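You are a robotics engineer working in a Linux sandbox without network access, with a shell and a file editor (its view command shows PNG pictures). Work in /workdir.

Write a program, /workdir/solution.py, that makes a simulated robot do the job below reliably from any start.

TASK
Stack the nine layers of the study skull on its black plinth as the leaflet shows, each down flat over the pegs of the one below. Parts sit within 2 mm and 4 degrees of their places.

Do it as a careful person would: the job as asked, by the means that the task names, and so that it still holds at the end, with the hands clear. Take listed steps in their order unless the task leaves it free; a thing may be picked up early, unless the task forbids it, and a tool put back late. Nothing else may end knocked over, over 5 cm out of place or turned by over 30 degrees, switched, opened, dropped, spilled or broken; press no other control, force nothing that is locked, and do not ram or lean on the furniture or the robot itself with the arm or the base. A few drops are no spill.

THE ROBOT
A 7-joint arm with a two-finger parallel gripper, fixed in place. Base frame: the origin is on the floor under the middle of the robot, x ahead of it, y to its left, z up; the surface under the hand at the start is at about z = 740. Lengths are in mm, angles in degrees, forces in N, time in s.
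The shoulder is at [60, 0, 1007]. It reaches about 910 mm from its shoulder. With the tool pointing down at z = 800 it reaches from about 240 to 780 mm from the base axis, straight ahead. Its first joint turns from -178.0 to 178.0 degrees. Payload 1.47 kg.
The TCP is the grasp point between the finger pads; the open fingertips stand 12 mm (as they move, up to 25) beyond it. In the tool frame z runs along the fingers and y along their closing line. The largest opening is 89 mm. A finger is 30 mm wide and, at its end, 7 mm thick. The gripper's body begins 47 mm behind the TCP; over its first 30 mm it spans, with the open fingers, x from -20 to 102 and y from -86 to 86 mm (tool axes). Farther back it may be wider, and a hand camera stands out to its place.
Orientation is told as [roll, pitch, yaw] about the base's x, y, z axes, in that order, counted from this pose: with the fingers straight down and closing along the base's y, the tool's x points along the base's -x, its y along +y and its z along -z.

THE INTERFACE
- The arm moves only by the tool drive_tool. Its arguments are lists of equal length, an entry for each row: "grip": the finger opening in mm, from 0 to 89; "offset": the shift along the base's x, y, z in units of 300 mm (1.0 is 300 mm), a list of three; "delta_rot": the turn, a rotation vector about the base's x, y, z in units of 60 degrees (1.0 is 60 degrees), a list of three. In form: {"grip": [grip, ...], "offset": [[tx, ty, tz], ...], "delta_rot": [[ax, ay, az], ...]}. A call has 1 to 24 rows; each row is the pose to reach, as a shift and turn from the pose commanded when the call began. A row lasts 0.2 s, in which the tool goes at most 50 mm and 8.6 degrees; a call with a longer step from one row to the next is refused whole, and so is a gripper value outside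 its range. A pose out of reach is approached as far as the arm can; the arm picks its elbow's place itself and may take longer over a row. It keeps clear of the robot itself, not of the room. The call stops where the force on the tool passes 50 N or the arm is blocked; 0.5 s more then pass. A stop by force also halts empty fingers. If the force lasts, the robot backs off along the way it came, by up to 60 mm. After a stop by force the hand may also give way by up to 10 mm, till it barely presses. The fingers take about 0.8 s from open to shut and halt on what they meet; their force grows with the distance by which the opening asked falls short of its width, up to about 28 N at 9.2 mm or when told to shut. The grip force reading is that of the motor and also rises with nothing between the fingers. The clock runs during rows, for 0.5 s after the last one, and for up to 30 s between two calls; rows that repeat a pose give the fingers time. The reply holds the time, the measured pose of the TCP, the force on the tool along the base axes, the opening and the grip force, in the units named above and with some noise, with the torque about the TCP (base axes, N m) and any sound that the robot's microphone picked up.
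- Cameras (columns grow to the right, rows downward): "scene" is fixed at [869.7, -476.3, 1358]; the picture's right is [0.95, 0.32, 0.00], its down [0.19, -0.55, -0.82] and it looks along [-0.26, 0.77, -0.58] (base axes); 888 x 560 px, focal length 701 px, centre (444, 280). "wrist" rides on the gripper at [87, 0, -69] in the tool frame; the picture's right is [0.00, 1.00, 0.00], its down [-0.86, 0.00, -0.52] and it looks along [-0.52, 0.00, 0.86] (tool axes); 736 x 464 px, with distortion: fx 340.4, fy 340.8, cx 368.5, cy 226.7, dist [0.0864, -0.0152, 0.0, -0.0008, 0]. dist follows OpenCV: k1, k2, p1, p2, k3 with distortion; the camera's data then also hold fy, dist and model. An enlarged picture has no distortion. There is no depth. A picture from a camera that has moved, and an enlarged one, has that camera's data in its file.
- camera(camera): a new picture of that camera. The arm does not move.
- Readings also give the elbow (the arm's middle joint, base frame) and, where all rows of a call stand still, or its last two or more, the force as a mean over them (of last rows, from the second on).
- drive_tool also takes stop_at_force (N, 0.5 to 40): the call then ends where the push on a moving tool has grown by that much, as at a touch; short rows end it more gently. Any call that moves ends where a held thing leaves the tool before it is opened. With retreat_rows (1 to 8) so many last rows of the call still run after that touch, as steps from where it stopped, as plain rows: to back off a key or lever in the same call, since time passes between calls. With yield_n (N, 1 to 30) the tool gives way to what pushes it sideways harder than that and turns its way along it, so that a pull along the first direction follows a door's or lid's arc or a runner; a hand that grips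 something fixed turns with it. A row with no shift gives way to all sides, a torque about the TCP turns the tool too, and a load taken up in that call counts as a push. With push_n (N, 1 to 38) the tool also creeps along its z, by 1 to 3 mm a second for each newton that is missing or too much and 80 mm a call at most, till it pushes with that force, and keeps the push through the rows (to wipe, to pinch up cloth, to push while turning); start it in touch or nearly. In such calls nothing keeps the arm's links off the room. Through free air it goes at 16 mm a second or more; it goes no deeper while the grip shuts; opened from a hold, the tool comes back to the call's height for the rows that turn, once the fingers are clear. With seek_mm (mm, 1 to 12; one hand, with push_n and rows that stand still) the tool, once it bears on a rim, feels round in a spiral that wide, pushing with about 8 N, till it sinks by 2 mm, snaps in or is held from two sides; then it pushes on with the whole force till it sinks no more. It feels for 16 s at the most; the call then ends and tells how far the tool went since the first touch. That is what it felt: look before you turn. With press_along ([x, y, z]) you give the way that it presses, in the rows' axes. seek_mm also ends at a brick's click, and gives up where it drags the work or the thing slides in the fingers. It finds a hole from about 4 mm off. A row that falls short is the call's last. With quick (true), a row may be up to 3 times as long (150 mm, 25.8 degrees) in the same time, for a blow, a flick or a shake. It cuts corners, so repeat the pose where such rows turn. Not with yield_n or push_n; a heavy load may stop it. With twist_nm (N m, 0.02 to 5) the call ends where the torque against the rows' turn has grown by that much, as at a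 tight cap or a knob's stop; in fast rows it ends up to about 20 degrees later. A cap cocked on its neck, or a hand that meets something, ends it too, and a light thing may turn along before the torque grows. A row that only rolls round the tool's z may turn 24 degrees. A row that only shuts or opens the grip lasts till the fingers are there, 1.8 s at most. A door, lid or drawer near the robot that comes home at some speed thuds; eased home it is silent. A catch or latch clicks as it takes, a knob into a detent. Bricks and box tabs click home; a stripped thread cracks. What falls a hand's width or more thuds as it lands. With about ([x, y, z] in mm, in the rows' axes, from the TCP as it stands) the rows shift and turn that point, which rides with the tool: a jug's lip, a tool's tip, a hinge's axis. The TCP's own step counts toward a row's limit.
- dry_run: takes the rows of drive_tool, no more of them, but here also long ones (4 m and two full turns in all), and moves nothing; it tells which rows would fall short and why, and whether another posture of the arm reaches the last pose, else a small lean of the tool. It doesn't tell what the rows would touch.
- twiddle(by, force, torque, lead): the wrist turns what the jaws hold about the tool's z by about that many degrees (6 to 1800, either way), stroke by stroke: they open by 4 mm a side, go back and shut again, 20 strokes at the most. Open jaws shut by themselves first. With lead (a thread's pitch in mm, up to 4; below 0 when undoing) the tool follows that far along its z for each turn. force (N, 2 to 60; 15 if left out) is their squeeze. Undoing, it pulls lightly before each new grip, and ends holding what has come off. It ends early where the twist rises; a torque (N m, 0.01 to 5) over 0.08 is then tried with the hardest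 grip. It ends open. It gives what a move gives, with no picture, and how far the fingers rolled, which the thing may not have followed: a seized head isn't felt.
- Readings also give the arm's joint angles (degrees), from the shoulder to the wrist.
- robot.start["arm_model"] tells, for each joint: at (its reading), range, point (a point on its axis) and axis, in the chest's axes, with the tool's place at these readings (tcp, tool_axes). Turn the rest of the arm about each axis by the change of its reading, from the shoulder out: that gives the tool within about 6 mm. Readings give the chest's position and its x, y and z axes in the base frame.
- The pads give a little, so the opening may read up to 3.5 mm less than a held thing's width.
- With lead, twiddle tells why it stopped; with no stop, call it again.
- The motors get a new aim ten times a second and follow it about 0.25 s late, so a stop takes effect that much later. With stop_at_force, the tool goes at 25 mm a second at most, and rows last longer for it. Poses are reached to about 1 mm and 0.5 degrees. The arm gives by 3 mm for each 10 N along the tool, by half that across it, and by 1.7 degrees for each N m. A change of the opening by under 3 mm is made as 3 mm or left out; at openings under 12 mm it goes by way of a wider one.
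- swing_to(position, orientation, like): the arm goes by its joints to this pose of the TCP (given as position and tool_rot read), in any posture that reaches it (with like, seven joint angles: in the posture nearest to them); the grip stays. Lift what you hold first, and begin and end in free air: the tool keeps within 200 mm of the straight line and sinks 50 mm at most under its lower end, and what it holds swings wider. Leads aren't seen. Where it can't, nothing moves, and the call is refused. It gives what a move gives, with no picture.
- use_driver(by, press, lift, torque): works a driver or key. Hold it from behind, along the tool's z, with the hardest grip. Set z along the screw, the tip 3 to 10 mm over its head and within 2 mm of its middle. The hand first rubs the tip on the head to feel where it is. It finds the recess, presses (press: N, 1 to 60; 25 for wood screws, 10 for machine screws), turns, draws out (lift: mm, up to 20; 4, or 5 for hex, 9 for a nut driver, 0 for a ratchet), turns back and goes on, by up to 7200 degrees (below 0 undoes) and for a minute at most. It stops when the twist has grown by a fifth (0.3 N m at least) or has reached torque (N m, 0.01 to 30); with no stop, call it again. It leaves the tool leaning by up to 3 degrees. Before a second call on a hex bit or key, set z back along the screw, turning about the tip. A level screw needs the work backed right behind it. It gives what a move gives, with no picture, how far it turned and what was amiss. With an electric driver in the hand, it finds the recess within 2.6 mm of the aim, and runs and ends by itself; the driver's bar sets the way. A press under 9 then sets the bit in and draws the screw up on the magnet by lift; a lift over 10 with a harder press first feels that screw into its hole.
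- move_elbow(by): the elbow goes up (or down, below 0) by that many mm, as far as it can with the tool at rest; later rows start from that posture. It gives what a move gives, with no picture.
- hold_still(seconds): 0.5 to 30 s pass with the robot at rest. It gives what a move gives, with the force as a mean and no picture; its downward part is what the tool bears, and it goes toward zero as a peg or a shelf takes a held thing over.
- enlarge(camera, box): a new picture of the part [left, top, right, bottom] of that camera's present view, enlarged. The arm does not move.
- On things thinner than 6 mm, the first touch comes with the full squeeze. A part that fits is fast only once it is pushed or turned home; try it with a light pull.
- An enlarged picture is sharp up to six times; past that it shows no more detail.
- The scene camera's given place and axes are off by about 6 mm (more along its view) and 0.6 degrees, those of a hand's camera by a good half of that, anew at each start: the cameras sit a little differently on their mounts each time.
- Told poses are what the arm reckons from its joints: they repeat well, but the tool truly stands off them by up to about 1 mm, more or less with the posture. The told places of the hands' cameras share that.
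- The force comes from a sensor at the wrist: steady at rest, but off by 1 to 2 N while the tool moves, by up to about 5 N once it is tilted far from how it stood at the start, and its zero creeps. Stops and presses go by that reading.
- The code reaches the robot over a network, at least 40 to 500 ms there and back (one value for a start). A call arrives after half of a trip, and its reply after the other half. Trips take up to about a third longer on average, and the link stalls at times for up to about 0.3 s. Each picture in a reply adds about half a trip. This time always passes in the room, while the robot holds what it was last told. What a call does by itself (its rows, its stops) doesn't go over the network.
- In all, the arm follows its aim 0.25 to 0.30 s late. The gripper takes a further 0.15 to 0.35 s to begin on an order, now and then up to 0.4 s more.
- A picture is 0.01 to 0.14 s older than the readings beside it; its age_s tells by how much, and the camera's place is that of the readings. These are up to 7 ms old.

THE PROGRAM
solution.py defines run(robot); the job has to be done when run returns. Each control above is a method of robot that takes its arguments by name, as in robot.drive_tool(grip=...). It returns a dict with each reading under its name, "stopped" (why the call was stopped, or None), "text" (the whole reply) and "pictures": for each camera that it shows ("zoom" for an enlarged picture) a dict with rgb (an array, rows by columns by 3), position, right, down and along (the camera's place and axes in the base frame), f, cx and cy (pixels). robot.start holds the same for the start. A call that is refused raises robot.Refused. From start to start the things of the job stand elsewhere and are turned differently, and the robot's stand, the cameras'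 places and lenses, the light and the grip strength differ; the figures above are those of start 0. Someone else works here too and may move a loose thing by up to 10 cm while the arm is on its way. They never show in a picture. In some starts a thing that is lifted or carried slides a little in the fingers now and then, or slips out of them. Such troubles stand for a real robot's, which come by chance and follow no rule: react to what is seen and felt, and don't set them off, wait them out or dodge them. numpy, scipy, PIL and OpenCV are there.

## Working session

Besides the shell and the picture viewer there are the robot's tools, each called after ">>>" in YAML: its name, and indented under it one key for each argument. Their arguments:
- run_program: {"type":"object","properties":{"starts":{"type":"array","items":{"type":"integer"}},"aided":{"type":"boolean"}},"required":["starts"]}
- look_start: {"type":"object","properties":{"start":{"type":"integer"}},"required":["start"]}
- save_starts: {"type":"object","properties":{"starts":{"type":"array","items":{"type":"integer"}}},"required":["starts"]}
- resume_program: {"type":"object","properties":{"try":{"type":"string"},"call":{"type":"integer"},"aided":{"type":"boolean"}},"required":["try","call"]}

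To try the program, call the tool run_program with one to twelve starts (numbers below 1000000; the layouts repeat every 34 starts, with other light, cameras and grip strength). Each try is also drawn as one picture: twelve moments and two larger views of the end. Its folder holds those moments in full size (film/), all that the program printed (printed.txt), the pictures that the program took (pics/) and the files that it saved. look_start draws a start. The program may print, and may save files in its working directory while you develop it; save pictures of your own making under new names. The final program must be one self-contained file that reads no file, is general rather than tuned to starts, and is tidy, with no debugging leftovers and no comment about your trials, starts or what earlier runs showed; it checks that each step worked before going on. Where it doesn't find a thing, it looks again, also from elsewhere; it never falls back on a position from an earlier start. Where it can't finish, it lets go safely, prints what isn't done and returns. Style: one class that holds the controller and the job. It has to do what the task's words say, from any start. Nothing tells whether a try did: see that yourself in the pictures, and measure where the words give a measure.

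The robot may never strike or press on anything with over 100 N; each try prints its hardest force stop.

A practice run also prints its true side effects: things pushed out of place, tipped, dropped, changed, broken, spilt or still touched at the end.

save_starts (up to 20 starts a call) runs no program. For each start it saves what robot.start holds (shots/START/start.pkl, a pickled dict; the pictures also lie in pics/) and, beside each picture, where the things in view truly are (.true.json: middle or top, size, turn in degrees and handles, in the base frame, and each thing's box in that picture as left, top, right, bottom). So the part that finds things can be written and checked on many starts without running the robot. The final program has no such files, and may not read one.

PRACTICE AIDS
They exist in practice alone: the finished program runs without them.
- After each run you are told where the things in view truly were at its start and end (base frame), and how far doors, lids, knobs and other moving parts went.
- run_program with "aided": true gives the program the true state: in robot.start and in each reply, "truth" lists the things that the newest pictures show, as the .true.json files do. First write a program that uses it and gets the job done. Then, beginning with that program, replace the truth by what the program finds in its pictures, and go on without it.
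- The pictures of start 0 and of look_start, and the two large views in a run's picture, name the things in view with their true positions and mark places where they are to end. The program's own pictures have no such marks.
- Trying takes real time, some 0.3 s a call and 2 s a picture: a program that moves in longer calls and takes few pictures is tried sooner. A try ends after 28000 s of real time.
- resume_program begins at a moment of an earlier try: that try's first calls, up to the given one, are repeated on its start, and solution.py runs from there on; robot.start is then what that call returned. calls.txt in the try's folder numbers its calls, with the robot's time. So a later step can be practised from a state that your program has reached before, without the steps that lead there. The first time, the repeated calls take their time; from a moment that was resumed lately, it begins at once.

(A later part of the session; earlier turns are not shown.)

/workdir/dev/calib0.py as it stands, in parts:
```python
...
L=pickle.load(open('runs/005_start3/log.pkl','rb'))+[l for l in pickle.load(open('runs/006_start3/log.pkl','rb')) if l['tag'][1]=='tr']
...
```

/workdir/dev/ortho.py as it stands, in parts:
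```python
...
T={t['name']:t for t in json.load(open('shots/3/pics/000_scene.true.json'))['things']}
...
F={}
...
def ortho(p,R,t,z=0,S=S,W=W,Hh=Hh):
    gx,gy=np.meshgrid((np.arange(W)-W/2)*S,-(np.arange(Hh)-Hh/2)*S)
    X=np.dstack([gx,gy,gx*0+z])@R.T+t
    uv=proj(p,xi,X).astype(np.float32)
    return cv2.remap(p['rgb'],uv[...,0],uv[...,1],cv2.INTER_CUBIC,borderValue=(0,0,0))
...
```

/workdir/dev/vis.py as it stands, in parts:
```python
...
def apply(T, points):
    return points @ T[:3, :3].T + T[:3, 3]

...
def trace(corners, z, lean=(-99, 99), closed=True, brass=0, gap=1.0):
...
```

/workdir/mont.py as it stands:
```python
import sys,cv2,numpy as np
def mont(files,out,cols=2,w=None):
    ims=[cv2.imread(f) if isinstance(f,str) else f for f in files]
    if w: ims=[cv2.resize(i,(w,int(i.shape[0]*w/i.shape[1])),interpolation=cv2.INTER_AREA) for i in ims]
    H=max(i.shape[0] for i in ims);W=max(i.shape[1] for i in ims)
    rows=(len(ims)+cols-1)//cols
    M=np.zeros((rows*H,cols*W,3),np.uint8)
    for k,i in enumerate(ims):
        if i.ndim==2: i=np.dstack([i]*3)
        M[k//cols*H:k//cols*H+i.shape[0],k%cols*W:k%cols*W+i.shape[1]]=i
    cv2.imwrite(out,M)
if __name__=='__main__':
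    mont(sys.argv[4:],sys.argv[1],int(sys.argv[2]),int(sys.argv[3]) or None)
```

```bash
cd /workdir; cat dev/build.py; cat dev/crownfr.py; cat dev/calib0.py; cat dev/calib1.py; cat dev/ortho.py
```

```text
from ortho import *
from vis import *
from scipy.ndimage import gaussian_filter1d, median_filter
import warnings; warnings.simplefilter('ignore')
def views_of(n,kinds):
    return [(l,make_view(l['pic'],frame(*campose(l['pic'],xi)))) for l in L if l['tag'][0]==n and any(l['tag'][1].startswith(k) for k in kinds)]
def contours(n,z,th=135):
    R,t,d=F[n]; S=.1;W=1700;H=1100
    ims=np.array([ortho(l['pic'],R,t,z,S,W,H) for l in L if l['tag'][0]==n and (l['tag'][1]=='top' or l['tag'][1].startswith('obl'))]).astype(np.float32)[...,0]
    ims[cv2.erode((ims>4).astype(np.uint8).transpose(1,2,0),np.ones((9,9))).transpose(2,0,1)==0]=np.nan
    ref=np.nanpercentile(ims[:,H//2-150:H//2+150,W//2-200:W//2+200],85,axis=(1,2))
    m=np.nan_to_num(np.nanmin(ims*(200/ref)[:,None,None],0))
    m=(m>th).astype(np.uint8)
    if z==0 and 'crown' not in n: m[H//2-62:H//2+62,W//2-380:W//2+350]=1
    m=cv2.morphologyEx(m,cv2.MORPH_CLOSE,cv2.getStructuringElement(2,(15,15)))
    m=cv2.morphologyEx(m,cv2.MORPH_OPEN,cv2.getStructuringElement(2,(11,11)))
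    k,lab,st,_=cv2.connectedComponentsWithStats(m); 
    cnt=np.bincount(lab[H//2-300:H//2+300,W//2-300:W//2+300].ravel());cnt[0]=0
    m=(lab==cnt.argmax()).astype(np.uint8)
    cs,hi=cv2.findContours(m,cv2.RETR_CCOMP,cv2.CHAIN_APPROX_NONE)
    out=[]
    for c,h in zip(cs,hi[0]):
        if cv2.contourArea(c)<9000: continue
        c=(c[:,0]-[W/2,H/2])*[S,-S]; c=gaussian_filter1d(c,4,axis=0,mode='wrap')
        area=np.sum(c[:,0]*np.roll(c[:,1],-1)-c[:,1]*np.roll(c[:,0],-1))
        outer=h[3]<0
        if (area>0)!=outer: c=c[::-1]
        out.append((outer,c))
    return sorted(out,key=lambda o:not o[0])
def fore():
    R,t,d=F['forehead layer']; l=[l for l in L if l['tag']==('forehead layer','top')][0]
    im=ortho(l['pic'],R,t,-11.5,.1,1700,1100).astype(float)
    m=((im[...,0]-im[...,2]>28)&(im[...,0]>135)).astype(np.uint8); m[500:600,200:1000]|=(im[500:600,200:1000,0]>150)
    m=cv2.morphologyEx(cv2.morphologyEx(m,cv2.MORPH_OPEN,np.ones((5,5))),cv2.MORPH_CLOSE,cv2.getStructuringElement(2,(25,25)))
    c=max(cv2.findContours(m,cv2.RETR_EXTERNAL,cv2.CHAIN_APPROX_NONE)[0],key=cv2.contourArea)
    c=gaussian_filter1d((c[:,0]-[850,550])*[.1,-.1],4,axis=0,mode='wrap')
    return c if np.sum(c[:,0]*np.roll(c[:,1],-1)-c[:,1]*np.roll(c[:,0],-1))>0 else c[::-1]
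M={}
ims=[]
for n in ['chin','lower teeth','upper teeth','cheek','eye','brow','forehead','dome','crown']:
    N=n+' layer'; R,t,d=F[N]
    lines=[]
    if n!='crown':
        for outer,c in contours(N,0,{'chin':105,'upper teeth':105,'cheek':105,'eye':150,'forehead':135}.get(n,120)):
            if outer and n=='dome': continue
            lines.append(dict(c=c,z=0,lean=(.55,99) if outer and n=='forehead' else (-99,99),outer=outer))
    if n in('dome','forehead','crown'):
        z=-11.5 if n!='crown' else .3
        c=contours(N,z,120)[0][1]
        if n=='forehead': c=fore()
        if n=='dome':
            k=c[c[:,1]<=0]; k=k[np.argsort(np.arctan2(k[:,1],k[:,0]))]; c=np.vstack([k,(k*[1,-1])[::-1]])
        lines.append(dict(c=c,z=z,lean=(-99,{'dome':.3,'forehead':.05,'crown':.8}[n]),outer=True))
    for l in lines: l['c']=trace(l['c'],0,gap=.7)[:,:2]
    V=views_of(N,['top','obl','tile','tr'])
    h=round(d)/2
    extra=[ring(s*h,0,-3.3) for s in(-1,1)] if n!='crown' else []
    for it in range(4):
        blocks=[]
        for l in lines:
            c=l['c']; dd=gaussian_filter1d(np.roll(c,-1,0)-np.roll(c,1,0),.7,axis=0,mode='wrap'); dd/=np.linalg.norm(dd,axis=1)[:,None]
            blocks.append(np.c_[c,np.full(len(c),l['z']),dd[:,1],-dd[:,0],np.tile([*l['lean'],0],(len(c),1))])
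        model=np.vstack(blocks+extra)
        off=np.full((len(V),len(model)),np.nan); seen=np.zeros_like(off,bool); rs=[]
        for i,(l,v) in enumerate(V):
            r=fit([v],model,frame(R,t),(1.5,.8,.8),(.15,.15,.15,.03,.03,.03) if it<3 else (9,9,9,9,9,9),0.15); rs.append(r)
            e=find_edges(v,model,r['pose'],.8)
            if not e: continue
            miss=(apply(r['pose'],model[e['index'],:3])*e['plane']).sum(1)-e['level']+.15*e['size']
            k=((np.c_[model[e['index'],3:5],0*miss]@r['pose'][:3,:3].T)*e['plane']).sum(1)
            off[i,e['index']]=-miss/k; seen[i,e['allindex']]=True
        med=np.nan_to_num(np.nanmedian(off,0)); ok=(np.abs(off-med)<.25).sum(0)/np.maximum(seen.sum(0),1)
        a=0
        for l,b in zip(lines,blocks):
            m=med[a:a+len(b)]
            if it<3: l['c']=b[:,:2]+gaussian_filter1d(median_filter(m,3,mode='wrap'),.6,mode='wrap')[:,None]*b[:,3:5]
            l['ok']=ok[a:a+len(b)]; a+=len(b)
    print(n,'hole',np.mean(med[a:]).round(3),'support',np.mean([r['support'] for r in rs]).round(2),'err',np.mean([r['error'] for r in rs]).round(3))
    D=np.array([np.r_[R.T@(r['pose'][:3,3]-t),turn_of(R.T@r['pose'][:3,:3])] for r,(l,v) in zip(rs,V) if l['tag'][1]!='tile'])
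    print('   mean',D.mean(0).round(2),'sd',D.std(0).round(2))
    M[n]=lines
    from scipy.spatial import cKDTree
    P=np.vstack([l['c'][l['ok']>.6] for l in lines]); dense=np.vstack([trace(l['c'],0,gap=.05)[:,:2] for l in lines])
    dd=cKDTree(dense).query(P*[1,-1])[0]; print('   asym',np.percentile(dd,[50,75,90,97]).round(2))
    im=ortho(V[0][0]['pic'],R,t,0,.2,760,500)[...,::-1].copy()
    for l in lines:
        for p,o in zip(l['c'],l['ok']): cv2.circle(im,(int(round(380+p[0]*5)),int(round(250-p[1]*5))),1,(0,180,0) if o>.6 else (0,0,255),-1)
    ims.append(im)
pickle.dump(M,open('dev/lines.pkl','wb'))
mont(ims,'a.png',3,660)
from ortho import *
from vis import *
from scipy.spatial import cKDTree
from scipy.optimize import minimize
M=pickle.load(open('dev/lines.pkl','rb'))
c=M['crown'][0]['c']; dense=trace(c,0,gap=.03)[:,:2]; tree=cKDTree(dense)
def asym(x):
    Rm=rz(x[1])[:2,:2]; p=(c-[0,x[0]])@Rm; p=(p*[1,-1])@Rm.T+[0,x[0]]
    return np.sqrt(tree.query(p)[0]**2+.01).mean()
s=minimize(asym,[-.7,0],method='Nelder-Mead'); print('symmetry axis',s.x,s.fun)
R,t,_=F['crown layer']
V=[make_view(l['pic'],frame(*campose(l['pic'],xi))) for l in L if l['tag'][0]=='crown layer' and l['tag'][1][:3] in('obl','mid')]
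for nm,m in (('side',np.vstack([ring(0,z,6.5,(-.06,.06),1,96) for z in (19,21,23,25)])),('top',ring(0,29,5.,(.5,9),1,64)),('sh',ring(0,26,6.5,(.1,.35),1,64))):
    r=fit(V,m,frame(R,t+R@[2.2,-.7,0]),(2,1,.8),(5,5,.001,.001,.001,.001)); print(nm,R.T@(r['pose'][:3,3]-t),r['support'],r['error'],r['swell'],np.median(r['miss']))
R,t,_=F['dome layer']
ims=np.array([ortho(l['pic'],R,t,0,.08,1200,1000) for l in L if l['tag'][0]=='dome layer' and l['tag'][1][:3] in('obl','top')]).astype(np.float32)[...,1]
g=sum(np.minimum(np.hypot(*np.gradient(cv2.GaussianBlur(i,(0,0),2.5))),1.5) for i in ims)
im=np.dstack([(g/9*255).clip(0,255).astype(np.uint8)]*3)
p=(c-[2.2,-.7])@rz(s.x[1])[:2,:2]+[11,0]
for q in p: cv2.circle(im,(int(round(600+q[0]/.08)),int(round(500-q[1]/.08))),2,(0,0,255),-1)
cv2.imwrite('a.png',im)
def cost(x):
    p=(c-[2.2,-.7])@rz(x[2])[:2,:2].T+x[:2]
    return -sample(g.astype(np.float32),np.c_[600+p[:,0]/.08,500-p[:,1]/.08]).mean()
from scipy.ndimage import map_coordinates
def cost(x):
    p=(c-[2.2,-.7])@rz(x[2])[:2,:2].T+x[:2]
    return -map_coordinates(g,[500-p[:,1]/.08,600+p[:,0]/.08],order=1).mean()
s=min((minimize(cost,[9,0,a],method='Nelder-Mead',options=dict(initial_simplex=np.array([9,0,a])+np.r_[np.zeros((1,3)),np.eye(3)*.3])) for a in(-1,0,1)),key=lambda s:s.fun); print('crown in dome',s.x,s.fun)
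Tc=frame(rz(s.x[2]),[s.x[0]-11,s.x[1],0])@frame(None,[-2.2,.7,0])
pickle.dump(Tc,open('dev/crownT.pkl','wb'))
R,t,_=F['crown layer']; P=frame(R,t)@np.linalg.inv(Tc)
LV=[l for l in L if l['tag'][0]=='crown layer' and l['tag'][1][:3] in('obl','mid')]
m=np.vstack([ring(-2,z,6.6,(-.06,.06),1,96) for z in (19,21,23,25)]+[ring(-2,30,5.,(.5,9),1,64),ring(-2,27,6.6,(.1,.4),1,64)])
r=fit(V,m,P,(2,1,.8),(5,5,.001,.001,.001,.001)); print(np.linalg.inv(P)@r['pose'][:,3],r['support'],r['error'])
for k,nm in enumerate(['19','21','23','25']): print(nm,np.median(r['miss'][r['index']//96==k]))
print('top',np.median(r['miss'][(r['index']>=384)&(r['index']<448)]),'sh',np.median(r['miss'][r['index']>=448]))
mont([draw(l['pic']['rgb'],v,m,r) for l,v in zip(LV,V)][1:9:2]+[V[1]['brass'].clip(0,255).astype(np.uint8),V[3]['brass'].clip(0,255).astype(np.uint8)],'a.png',2)
import sys; sys.path.insert(0,'/workdir'); sys.path.insert(0,'/workdir/dev')
from base import *
from mont import mont
from scipy.optimize import least_squares
L=pickle.load(open('runs/005_start3/log.pkl','rb'))+[l for l in pickle.load(open('runs/006_start3/log.pkl','rb')) if l['tag'][1]=='tr']
def campose(p,xi):
    R=np.array([p['right'],p['down'],p['along']]).T
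    u,_,v=np.linalg.svd(R);R=u@v
    return R@rv(xi[3:]),np.array(p['position'])+R@xi[:3]
def proj(p,xi,X):
    R,t=campose(p,xi); c=(X-t)@R
    return c[...,:2]/c[...,2:]*p['f']+[p['cx'],p['cy']]
def back(p,xi,uv,z):
    R,t=campose(p,xi); d=np.c_[(np.atleast_2d(uv)-[p['cx'],p['cy']])/p['f'],np.ones(len(np.atleast_2d(uv)))]@R.T
    return t+d*((z-t[2])/d[:,2:])
def holes(p,z):
    g=p['rgb'][...,0].astype(np.float32)
    out=[]
    m=(g<125).astype(np.uint8)
    cs,_=cv2.findContours(m,cv2.RETR_LIST,cv2.CHAIN_APPROX_NONE)
    for c in cs:
        if len(c)<30: continue
        X=back(p,np.zeros(6),c[:,0].astype(float),z)[:,:2]
        A=np.c_[2*X,np.ones(len(X))];s=np.linalg.lstsq(A,(X**2).sum(1),rcond=None)[0]
        r=np.linalg.norm(X-s[:2],axis=1)
        if 2.8<r.mean()<3.8 and r.std()<0.15:
            x,y,w,h=cv2.boundingRect(c); sub=p['rgb'][y+h//2,x+w//2].astype(int)
            if sub[0]-sub[2]>60: continue
            out.append((s[:2],r.mean(),proj(p,np.zeros(6),np.r_[s[:2],z])))
    return out
if __name__=='__main__':
    T={t['name']:t for t in L[0]['truth']}
    import json
    T={t['name']:t for t in json.load(open('shots/3/pics/000_scene.true.json'))['things']}
    obs=[];pts=[]
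    for l in L:
        n=l['tag'][0]
        if n.split()[0] in('skull','crown'): continue
        z=T[n]['foot_top_z'][1]
        for c,r,uv in holes(l['pic'],z):
            if np.linalg.norm(c-T[n]['centre'][:2])>50: continue
            for k,(m,q) in enumerate(pts):
                if m==n and np.linalg.norm(q[:2]-c)<12: break
            else: pts.append((n,np.r_[c,z]));k=len(pts)-1
            obs.append((l,k,uv,r))
    print(len(pts),len(obs))
    def res(x):
        return np.concatenate([(proj(l['pic'],x[:6],x[6+3*k:9+3*k])-uv)/l['pic']['f']*175 for l,k,uv,r in obs])
    x=np.r_[np.zeros(6),np.concatenate([q for _,q in pts])]
    print('rms0',res(x).std())
    s=least_squares(res,x,loss='soft_l1',f_scale=.3,x_scale='jac');x=s.x
    print('rms',res(x).std(),x[:3],np.degrees(x[3:6]))
    for k,(n,q) in enumerate(pts):
        X=x[6+3*k:9+3*k]; print(n,X.round(2),(rz(-T[n]['yaw'])@(X-T[n]['centre'])).round(2),np.mean([o[3] for o in obs if o[1]==k]).round(2),sum(o[1]==k for o in obs))
    r=res(x).reshape(-1,2)
    for tag in ['top','obl-150','obl-80','obl0','obl80','obl150']:
        print(tag,[r[i].round(1).tolist() for i,o in enumerate(obs) if o[0]['tag'][1]==tag][::2])
    pickle.dump((x,pts),open('dev/calib0.pkl','wb'))
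from calib0 import *
import json
T={t['name']:t for t in json.load(open('shots/3/pics/000_scene.true.json'))['things']}
obs=[];pts=[]
for l in L:
    for n in T:
        if 'layer' not in n or 'board' in n or 'crown' in n: continue
        z=T[n]['foot_top_z'][1]
        for c,r,uv in holes(l['pic'],z):
            if np.linalg.norm(c-T[n]['centre'][:2])>42: continue
            for k,(m,q) in enumerate(pts):
                if m==n and np.linalg.norm(q[:2]-c)<12: break
            else: pts.append((n,np.r_[c,z]));k=len(pts)-1
            obs.append((l,k,uv,r))
print(len(pts),len(obs),sum(o[0]['tag'][0]!=pts[o[1]][0] for o in obs))
def res(x):
    return np.concatenate([(proj(l['pic'],x[:6],x[6+3*k:9+3*k])-uv)/l['pic']['f']*175 for l,k,uv,r in obs])
x=np.r_[np.zeros(6),np.concatenate([q for _,q in pts])]
s=least_squares(res,x,loss='soft_l1',f_scale=.3,x_scale='jac');x=s.x
print('rms',res(x).std(),x[:3],np.degrees(x[3:6]))
for k,(n,q) in enumerate(pts):
    X=x[6+3*k:9+3*k]; print(n,X.round(2),(rz(-T[n]['yaw'])@(X-T[n]['centre'])).round(2),np.mean([o[3] for o in obs if o[1]==k]).round(2),sum(o[1]==k for o in obs))
pickle.dump((x,pts),open('dev/calib0.pkl','wb'))
r=res(x).reshape(-1,2)
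print([r[i].round(1).tolist() for i,o in enumerate(obs) if o[0]['tag'][1]=='tr'])
from calib0 import *
import json
T={t['name']:t for t in json.load(open('shots/3/pics/000_scene.true.json'))['things']}
x,pts=pickle.load(open('dev/calib0.pkl','rb')); xi=x[:6]
F={}
for n in set(m for m,_ in pts):
    H=[x[6+3*k:9+3*k] for k,(m,_) in enumerate(pts) if m==n]
    front=rz(T[n]['yaw'])@[0,-1,0]
    H.sort(key=lambda h:h@front); d=H[1]-H[0]
    F[n]=(rz(np.degrees(np.arctan2(d[1],d[0]))),(H[0]+H[1])/2,np.linalg.norm(d))
F['crown layer']=(rz(T['crown layer']['yaw']-90),np.r_[T['crown layer']['centre'][:2],748.],0)
F['skull plinth']=(rz(T['skull plinth']['yaw']-90),np.r_[T['skull plinth']['centre'][:2],756.5],0)
S=0.2;W=900;Hh=520
def ortho(p,R,t,z=0,S=S,W=W,Hh=Hh):
    gx,gy=np.meshgrid((np.arange(W)-W/2)*S,-(np.arange(Hh)-Hh/2)*S)
    X=np.dstack([gx,gy,gx*0+z])@R.T+t
    uv=proj(p,xi,X).astype(np.float32)
    return cv2.remap(p['rgb'],uv[...,0],uv[...,1],cv2.INTER_CUBIC,borderValue=(0,0,0))
if __name__=='__main__':
    out=[]
    for n in ['chin','lower teeth','upper teeth','cheek','eye','brow','forehead','dome']:
        n+=' layer'; R,t,d=F[n]; print(n,t.round(2),round(d,2),(R.T@(T[n]['centre']-t)).round(1),np.degrees(np.arctan2(R[1,0],R[0,0]))+90-T[n]['yaw'])
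        ims=np.array([ortho(l['pic'],R,t) for l in L if l['tag'][0]==n and (l['tag'][1]=='top' or l['tag'][1].startswith('obl'))]).astype(np.float32)
        ims[ims.max(-1)<5]=np.nan
        ref=np.nanmedian(ims[:,Hh//2-15:Hh//2+15,W//2-20:W//2+20],axis=(1,2))
        ims*=(200/ref)[:,None,None]
        out.append(np.nan_to_num(np.nanmin(ims,0)).clip(0,255).astype(np.uint8)[...,::-1])
    mont(out,'a.png',2)
```

View /workdir/start0/pics/000_scene.png

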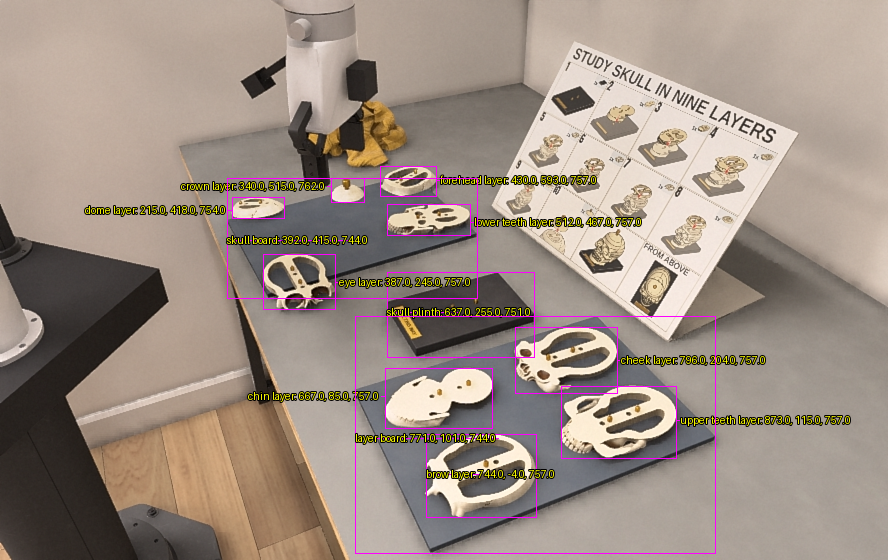

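View /workdir/start0/pics/000_wrist.png

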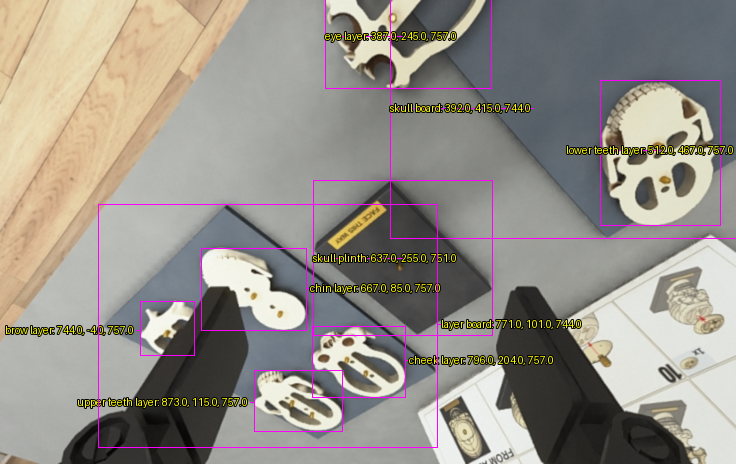

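```bash
cd /workdir; cat > dev/show_lines.py <<'E'
import sys; sys.path[:0]=['/workdir','/workdir/dev']
import pickle, numpy as np, cv2
from mont import mont
M=pickle.load(open('dev/lines.pkl','rb'))
ims=[]
for n,lines in M.items():
    im=np.full((460,700,3),255,np.uint8)
    for g in range(-80,81,10):
        cv2.line(im,(350+g*4,0),(350+g*4,460),(225,225,225) if g else (150,150,150),1); cv2.line(im,(0,230+g*4),(700,230+g*4),(225,225,225) if g else (150,150,150),1)
    for l in lines:
        for p,o in zip(l['c'],l['ok']): cv2.circle(im,(int(round(350+p[0]*4)),int(round(230-p[1]*4))),1,((0,140,0) if l['z']>=0 else (200,100,0)) if o>.6 else (0,0,255),-1)
    cv2.putText(im,n,(5,20),0,.7,(0,0,0),2); ims.append(im)
    print(n,[(len(l['c']),l['z'],l['lean'],round(float((l['ok']>.6).mean()),2)) for l in lines])
mont(ims,'a.png',3,660)
E
python3 dev/show_lines.py; cat summ.py; cat shots/0/pics/000_scene.true.json | head -c 1500; cat solution.py | tail -40
```

```text
chin [(523, 0, (-99, 99), 0.81)]
lower teeth [(735, 0, (-99, 99), 0.96), (69, 0, (-99, 99), 1.0), (132, 0, (-99, 99), 1.0), (70, 0, (-99, 99), 1.0), (133, 0, (-99, 99), 1.0)]
upper teeth [(690, 0, (-99, 99), 0.82), (138, 0, (-99, 99), 0.76), (254, 0, (-99, 99), 1.0), (254, 0, (-99, 99), 1.0)]
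cheek [(575, 0, (-99, 99), 0.82), (72, 0, (-99, 99), 0.88), (270, 0, (-99, 99), 1.0), (72, 0, (-99, 99), 0.88), (270, 0, (-99, 99), 1.0)]
eye [(871, 0, (-99, 99), 0.91), (282, 0, (-99, 99), 1.0)]
brow [(456, 0, (-99, 99), 0.64), (271, 0, (-99, 99), 1.0), (272, 0, (-99, 99), 1.0)]
forehead [(385, 0, (0.55, 99), 0.78), (229, 0, (-99, 99), 1.0), (229, 0, (-99, 99), 1.0), (449, -11.5, (-99, 0.05), 1.0)]
dome [(130, 0, (-99, 99), 1.0), (133, 0, (-99, 99), 1.0), (637, -11.5, (-99, 0.3), 0.59)]
crown [(281, 0.3, (-99, 0.8), 0.99)]
import json,pickle,numpy as np,cv2
for s in range(34):
    d=pickle.load(open(f'shots/{s}/start.pkl','rb'))
    t=json.load(open(f'shots/{s}/pics/000_scene.true.json'))['things']
    print(s,d['position'],d['tool_rot'],d['joint angles'],d['chest position'],d['pictures']['scene']['position'],round(d['pictures']['scene']['f']),round(d['pictures']['wrist']['f']))
    print('   ','; '.join(f"{x['name'].replace(' layer','').replace('skull ','').replace(' teeth','')} {x['centre'][0]:.0f},{x['centre'][1]:.0f},{x.get('foot_top_z',[0])[0]:.0f} y{x.get('yaw',999):.0f}"+(f" t{x['tilt']}" if x.get('tilt') else '') for x in t))
for k in range(3):
    ims=[pickle.load(open(f'shots/{s}/start.pkl','rb'))['pictures']['scene']['rgb'] for s in range(k*12,min(34,k*12+12))]
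    ims=[cv2.resize(i,(666,420),interpolation=cv2.INTER_AREA) for i in ims]
    while len(ims)<12: ims.append(ims[0]*0)
    cv2.imwrite(f'm{k}.png',np.vstack([np.hstack(ims[r*3:r*3+3]) for r in range(4)])[...,::-1])
{"time_s": 0.0, "things": [{"name": "skull plinth", "centre": [637.0, 255.0, 751.0], "size": [110.0, 176.0, 23.0], "yaw": -47.0, "tilt": 0, "foot_top_z": [740.0, 763.0], "box": [387, 272, 534, 357]}, {"name": "chin layer", "centre": [667.0, 85.0, 757.0], "size": [74.0, 134.0, 18.0], "yaw": -47.0, "tilt": 0, "foot_top_z": [748.0, 766.0], "box": [385, 368, 492, 428]}, {"name": "lower teeth layer", "centre": [512.0, 467.0, 757.0], "size": [81.0, 140.0, 18.0], "yaw": -58.0, "tilt": 0, "foot_top_z": [748.0, 766.0], "box": [387, 204, 470, 235]}, {"name": "upper teeth layer", "centre": [873.0, 115.0, 757.0], "size": [91.0, 142.0, 18.0], "yaw": -47.0, "tilt": 0, "foot_top_z": [748.0, 766.0], "box": [561, 386, 676, 458]}, {"name": "cheek layer", "centre": [796.0, 204.0, 757.0], "size": [91.0, 135.0, 18.0], "yaw": -47.0, "tilt": 0, "foot_top_z": [748.0, 766.0], "box": [515, 327, 617, 393]}, {"name": "eye layer", "centre": [387.0, 245.0, 757.0], "size": [89.0, 129.0, 18.0], "yaw": 46.0, "tilt": 0, "foot_top_z": [748.0, 766.0], "box": [263, 254, 335, 309]}, {"name": "brow layer", "centre": [744.0, -4.0, 757.0], "size": [89.0, 125.0, 18.0], "yaw": -47.0, "tilt": 0, "foot_top_z": [748.0, 766.0], "box": [426, 434, 536, 517]}, {"name": "forehead layer", "centre": [430.0, 593.0, 757.0], "size": [85.0, 106.0, 18.0], "yaw": -23.0, "tilt": 0, "foot_top_z": [748.0, 766.0], "box": [380, 166, 436, 196]}, {"name": "dome layer", "centre": [215.0, 418.0, 754.0], "size": [75.0, 90.0, 16.0], "yaw": -77.        R=rz(az)@ry(-31.1)@rz(180)@R0
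        cam=np.array([60+520*np.cos(np.radians(az)),520*np.sin(np.radians(az)),1200])
        if j.swing(cam-R@CAM,R):
            j.still(); j.snap(('survey',az)); j.snap(('surveyz',az),[0,0,736,464])
    # fingers
    S=robot.start['pictures']['scene']
    p=np.array([450,180,1180.]); los=p-S['position']; los/=np.linalg.norm(los)
    z=np.cross([0,0,1],los); z/=np.linalg.norm(z); z*=np.sign(z[0])
    for tag,y in (('flat',los),('edge',np.cross(z,los))):
        x=np.cross(y,z)
        if x[2]<0: x,y=-x,-y
        R=np.array([x,y,z]).T
        if not j.swing(p,R): continue
        for g in (89,50,15,0):
            j.grip(g); j.still()
            c=p-S['position']; u=S['cx']+S['f']*(c@S['right'])/(c@S['along']); v=S['cy']+S['f']*(c@S['down'])/(c@S['along'])
            j.snap(('finger'+tag,g),[u-110,v-70,u+110,v+70],'scene')
            if tag=='flat': j.snap(('fingerw',g),[68,160,668,464])
    j.grip(89)
    R=rz(0)@rz(180)@R0
    j.swing(np.array([450,0,1100.]),R)
    for n in ('eye layer','lower teeth layer','chin layer'):
        c=np.array(T[n]['centre']); c[2]=766
        for a,tilt in ((-60,-20 if 'eye' not in n else 0),(120,0)):
            R=rz(a)@ry(tilt)@rz(180)@R0
            first=True
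            for d,sx,sy in ((175,0,0),(175,0,70),(175,0,-70),(175,-60,0),(175,60,0),(290,0,0),(135,0,0)):
                p=c-R@AL*d-R@CAM+rz(a)@[sx,sy,0]
                if first: j.swing(np.r_[p[:2],900],R); first=False
                j.move(p,R); j.still()
                Rc=R@np.array([[0,1,0],[-.8561,0,-.5167],AL]).T
                v=Rc.T@(c-p-R@CAM); u=v[:2]/v[2]*340+[368,227]; w=190*175/v[2]
                j.snap((n,'tr'),np.clip([u[0]-w,u[1]-w*.63,u[0]+w,u[1]+w*.63],0,[736,464,736,464]))
            j.move(np.r_[p[:2],900],R)
    c=np.array(T['eye layer']['centre']); c[2]=766
    R=rz(180)@ry(-31.1)@rz(180)@R0
    p=c-R@AL*175-R@CAM
    if j.swing(np.r_[p[:2],900],R):
        j.move(p,R); j.still(); j.snap(('eye layer','top'),[368-220,227-150,368+220,227+150])
    j.save()
```

View /workdir/a.png

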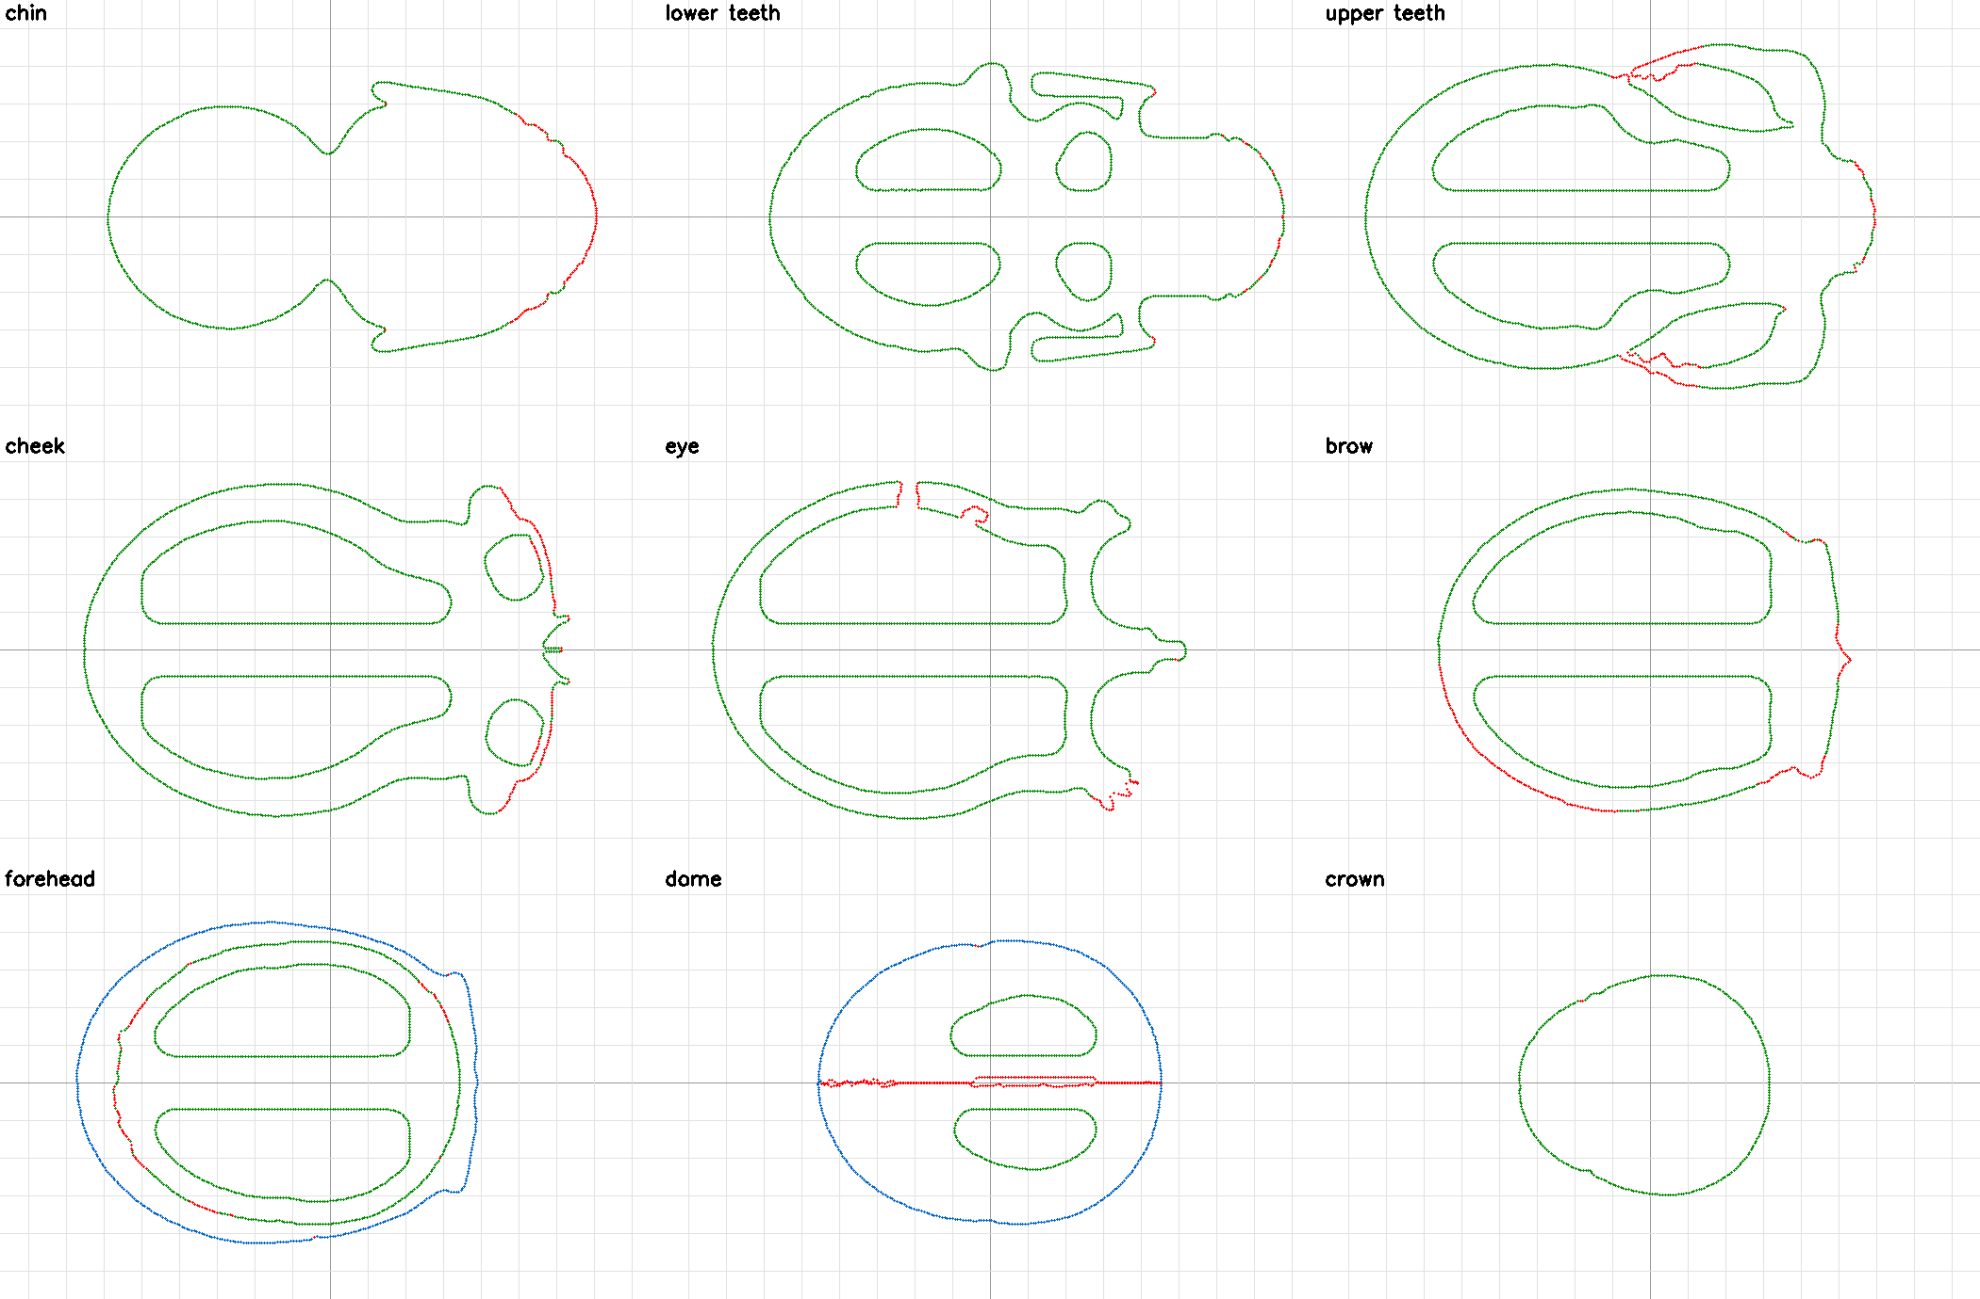

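```bash
cd /workdir; cat > dev/export.py <<'E'
import sys; sys.path[:0]=['/workdir','/workdir/dev']
import pickle, numpy as np, cv2, json, textwrap
from scipy.ndimage import gaussian_filter1d, binary_closing, binary_opening
from scipy.spatial import cKDTree
from vis import *
from mont import mont
M=pickle.load(open('dev/lines.pkl','rb')); Tc=pickle.load(open('dev/crownT.pkl','rb'))
sizes={}
for s in range(34):
    for t in json.load(open(f'shots/{s}/pics/000_scene.true.json'))['things']:
        if not t.get('tilt'): sizes.setdefault(t['name'],set()).add(tuple(t['size']))
print({k:sorted(v) for k,v in sizes.items()})
def runs(keep):
    if keep.all(): return [np.r_[np.arange(len(keep)),0]]
    s=np.flatnonzero(~keep)[0]; idx=np.roll(np.arange(len(keep)),-s); out=[];cur=[]
    for i in idx:
        if keep[i]: cur.append(i)
        elif cur: out.append(cur);cur=[]
    if cur: out.append(cur)
    return [np.array(o) for o in out if len(o)>=7]
def simp(c,eps):
    closed=np.allclose(c[0],c[-1])
    if closed:
        k=len(c)//2; return np.vstack([simp(c[:k+1],eps)[:-1],simp(c[k:],eps)])
    p=cv2.approxPolyDP(c.astype(np.float32)[:,None],eps,False)[:,0].astype(float)
    # least squares relaxation of the corners, so that chords don't lie inside the curve
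    for it in range(6):
        seg=np.diff(p,axis=0); L=np.linalg.norm(seg,axis=1); u=seg/L[:,None]; n=np.c_[u[:,1],-u[:,0]]
        t=np.clip(((c[:,None]-p[:-1])*u).sum(2)/L,0,1); d=np.linalg.norm(c[:,None]-p[:-1]-t[...,None]*seg,axis=2); k=d.argmin(1); t=t[np.arange(len(c)),k]
        A=np.zeros((len(c),len(p),2)); A[np.arange(len(c)),k]=n[k]*(1-t)[:,None]; A[np.arange(len(c)),k+1]=n[k]*t[:,None]
        A=A.reshape(len(c),-1); r=((c-p[k])*n[k]).sum(1)
        p=p+np.linalg.solve(A.T@A+.3*np.eye(A.shape[1]),A.T@r).reshape(-1,2)
    return p
side={'chin':1,'lower teeth':1,'upper teeth':-1,'cheek':1,'eye':-1,'brow':1,'forehead':1}
OUT={}
for n,lines in M.items():
    good=np.vstack([trace(l['c'][r],l['z'],closed=False,gap=.05)[:,:3] for l in lines for r in runs(l['ok']>.6)]); tree=cKDTree(good)
    for l in lines:
        c=l['c'].copy(); ok=l['ok']>.6
        ok=binary_closing(np.tile(ok,3),np.ones(3))[len(ok):2*len(ok)]
        if n=='crown': c=apply(Tc,np.c_[c,0*c[:,0]])[:,:2]; ok[:]=True
        if n=='dome' and l['z']<0:
            c=c[ok&(np.abs(c[:,1])>2.5)]; c=c[np.argsort(np.arctan2(c[:,1],c[:,0]))]; ok=np.ones(len(c),bool)
        if n in side:
            d,i=tree.query(np.c_[c*[1,-1],np.full(len(c),l['z'])]); near=d<.6
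            c[near]=(c[near]+good[i[near],:2]*[1,-1])/2
            ok&=c[:,1]*side[n]>0
        c=gaussian_filter1d(c,.6,axis=0,mode='wrap')
        kind='foot' if l['z']!=0 else ('brim' if l['lean'][0]>0 else 'top')
        for r in runs(ok):
            p=simp(c[r],.2)
            if side.get(n,1)<0: p=(p*[1,-1])[::-1]
            OUT.setdefault(n,{}).setdefault(kind,[]).append(np.round(p*10).astype(int))
txt='OUTLINES = {\n'
for n in OUT:
    txt+=f'    {n!r}: dict(\n'
    for kind,ls in OUT[n].items():
        body='; '.join(' '.join(f'{x},{y}' for x,y in p) for p in ls)
        w=textwrap.wrap(body,106,break_on_hyphens=False)
        txt+=f'        {kind}="""'+('\n            '.join(w))+'""",\n'
    txt=txt[:-2]+'),\n'
txt+='}\n'
open('dev/outlines.py','w').write(txt); print(txt)
ims=[]
for n in OUT:
    im=np.full((460,700,3),255,np.uint8)
    for ls in OUT[n].values():
        for p in ls:
            for sg in ((1,-1) if n in side else (1,)):
                cv2.polylines(im,[np.round(([350,230]+p*[.4,-.4*sg])*16).astype(np.int32)],False,(0,120,0),1,cv2.LINE_AA,4)
    ims.append(im)
mont(ims,'a.png',3,500)
E
python3 dev/export.py
cat > dev/plinth.py <<'E'
from ortho import *
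from vis import *
ls=[l for l in L if l['tag'][0]=='skull plinth']; print([l['tag'][1] for l in ls])
R,t,_=F['skull plinth']
mont([np.clip(ortho(l['pic'],R,t,0,.25,840,560)[...,::-1]*1.5,0,255).astype(np.uint8) for l in ls[:6]],'b.png',2)
E
python3 dev/plinth.py
```

```text
['top', 'tile', 'tile', 'tile', 'tile', 'obl-150', 'midobl-150', 'obl-80', 'midobl-80', 'obl0', 'midobl0', 'obl80', 'midobl80', 'obl150', 'midobl150']Traceback (most recent call last):
  File "/workdir/dev/export.py", line 11, in <module>
    if not t.get('tilt'): sizes.setdefault(t['name'],set()).add(tuple(t['size']))
                                                                      ~^^^^^^^^
KeyError: 'size'
```

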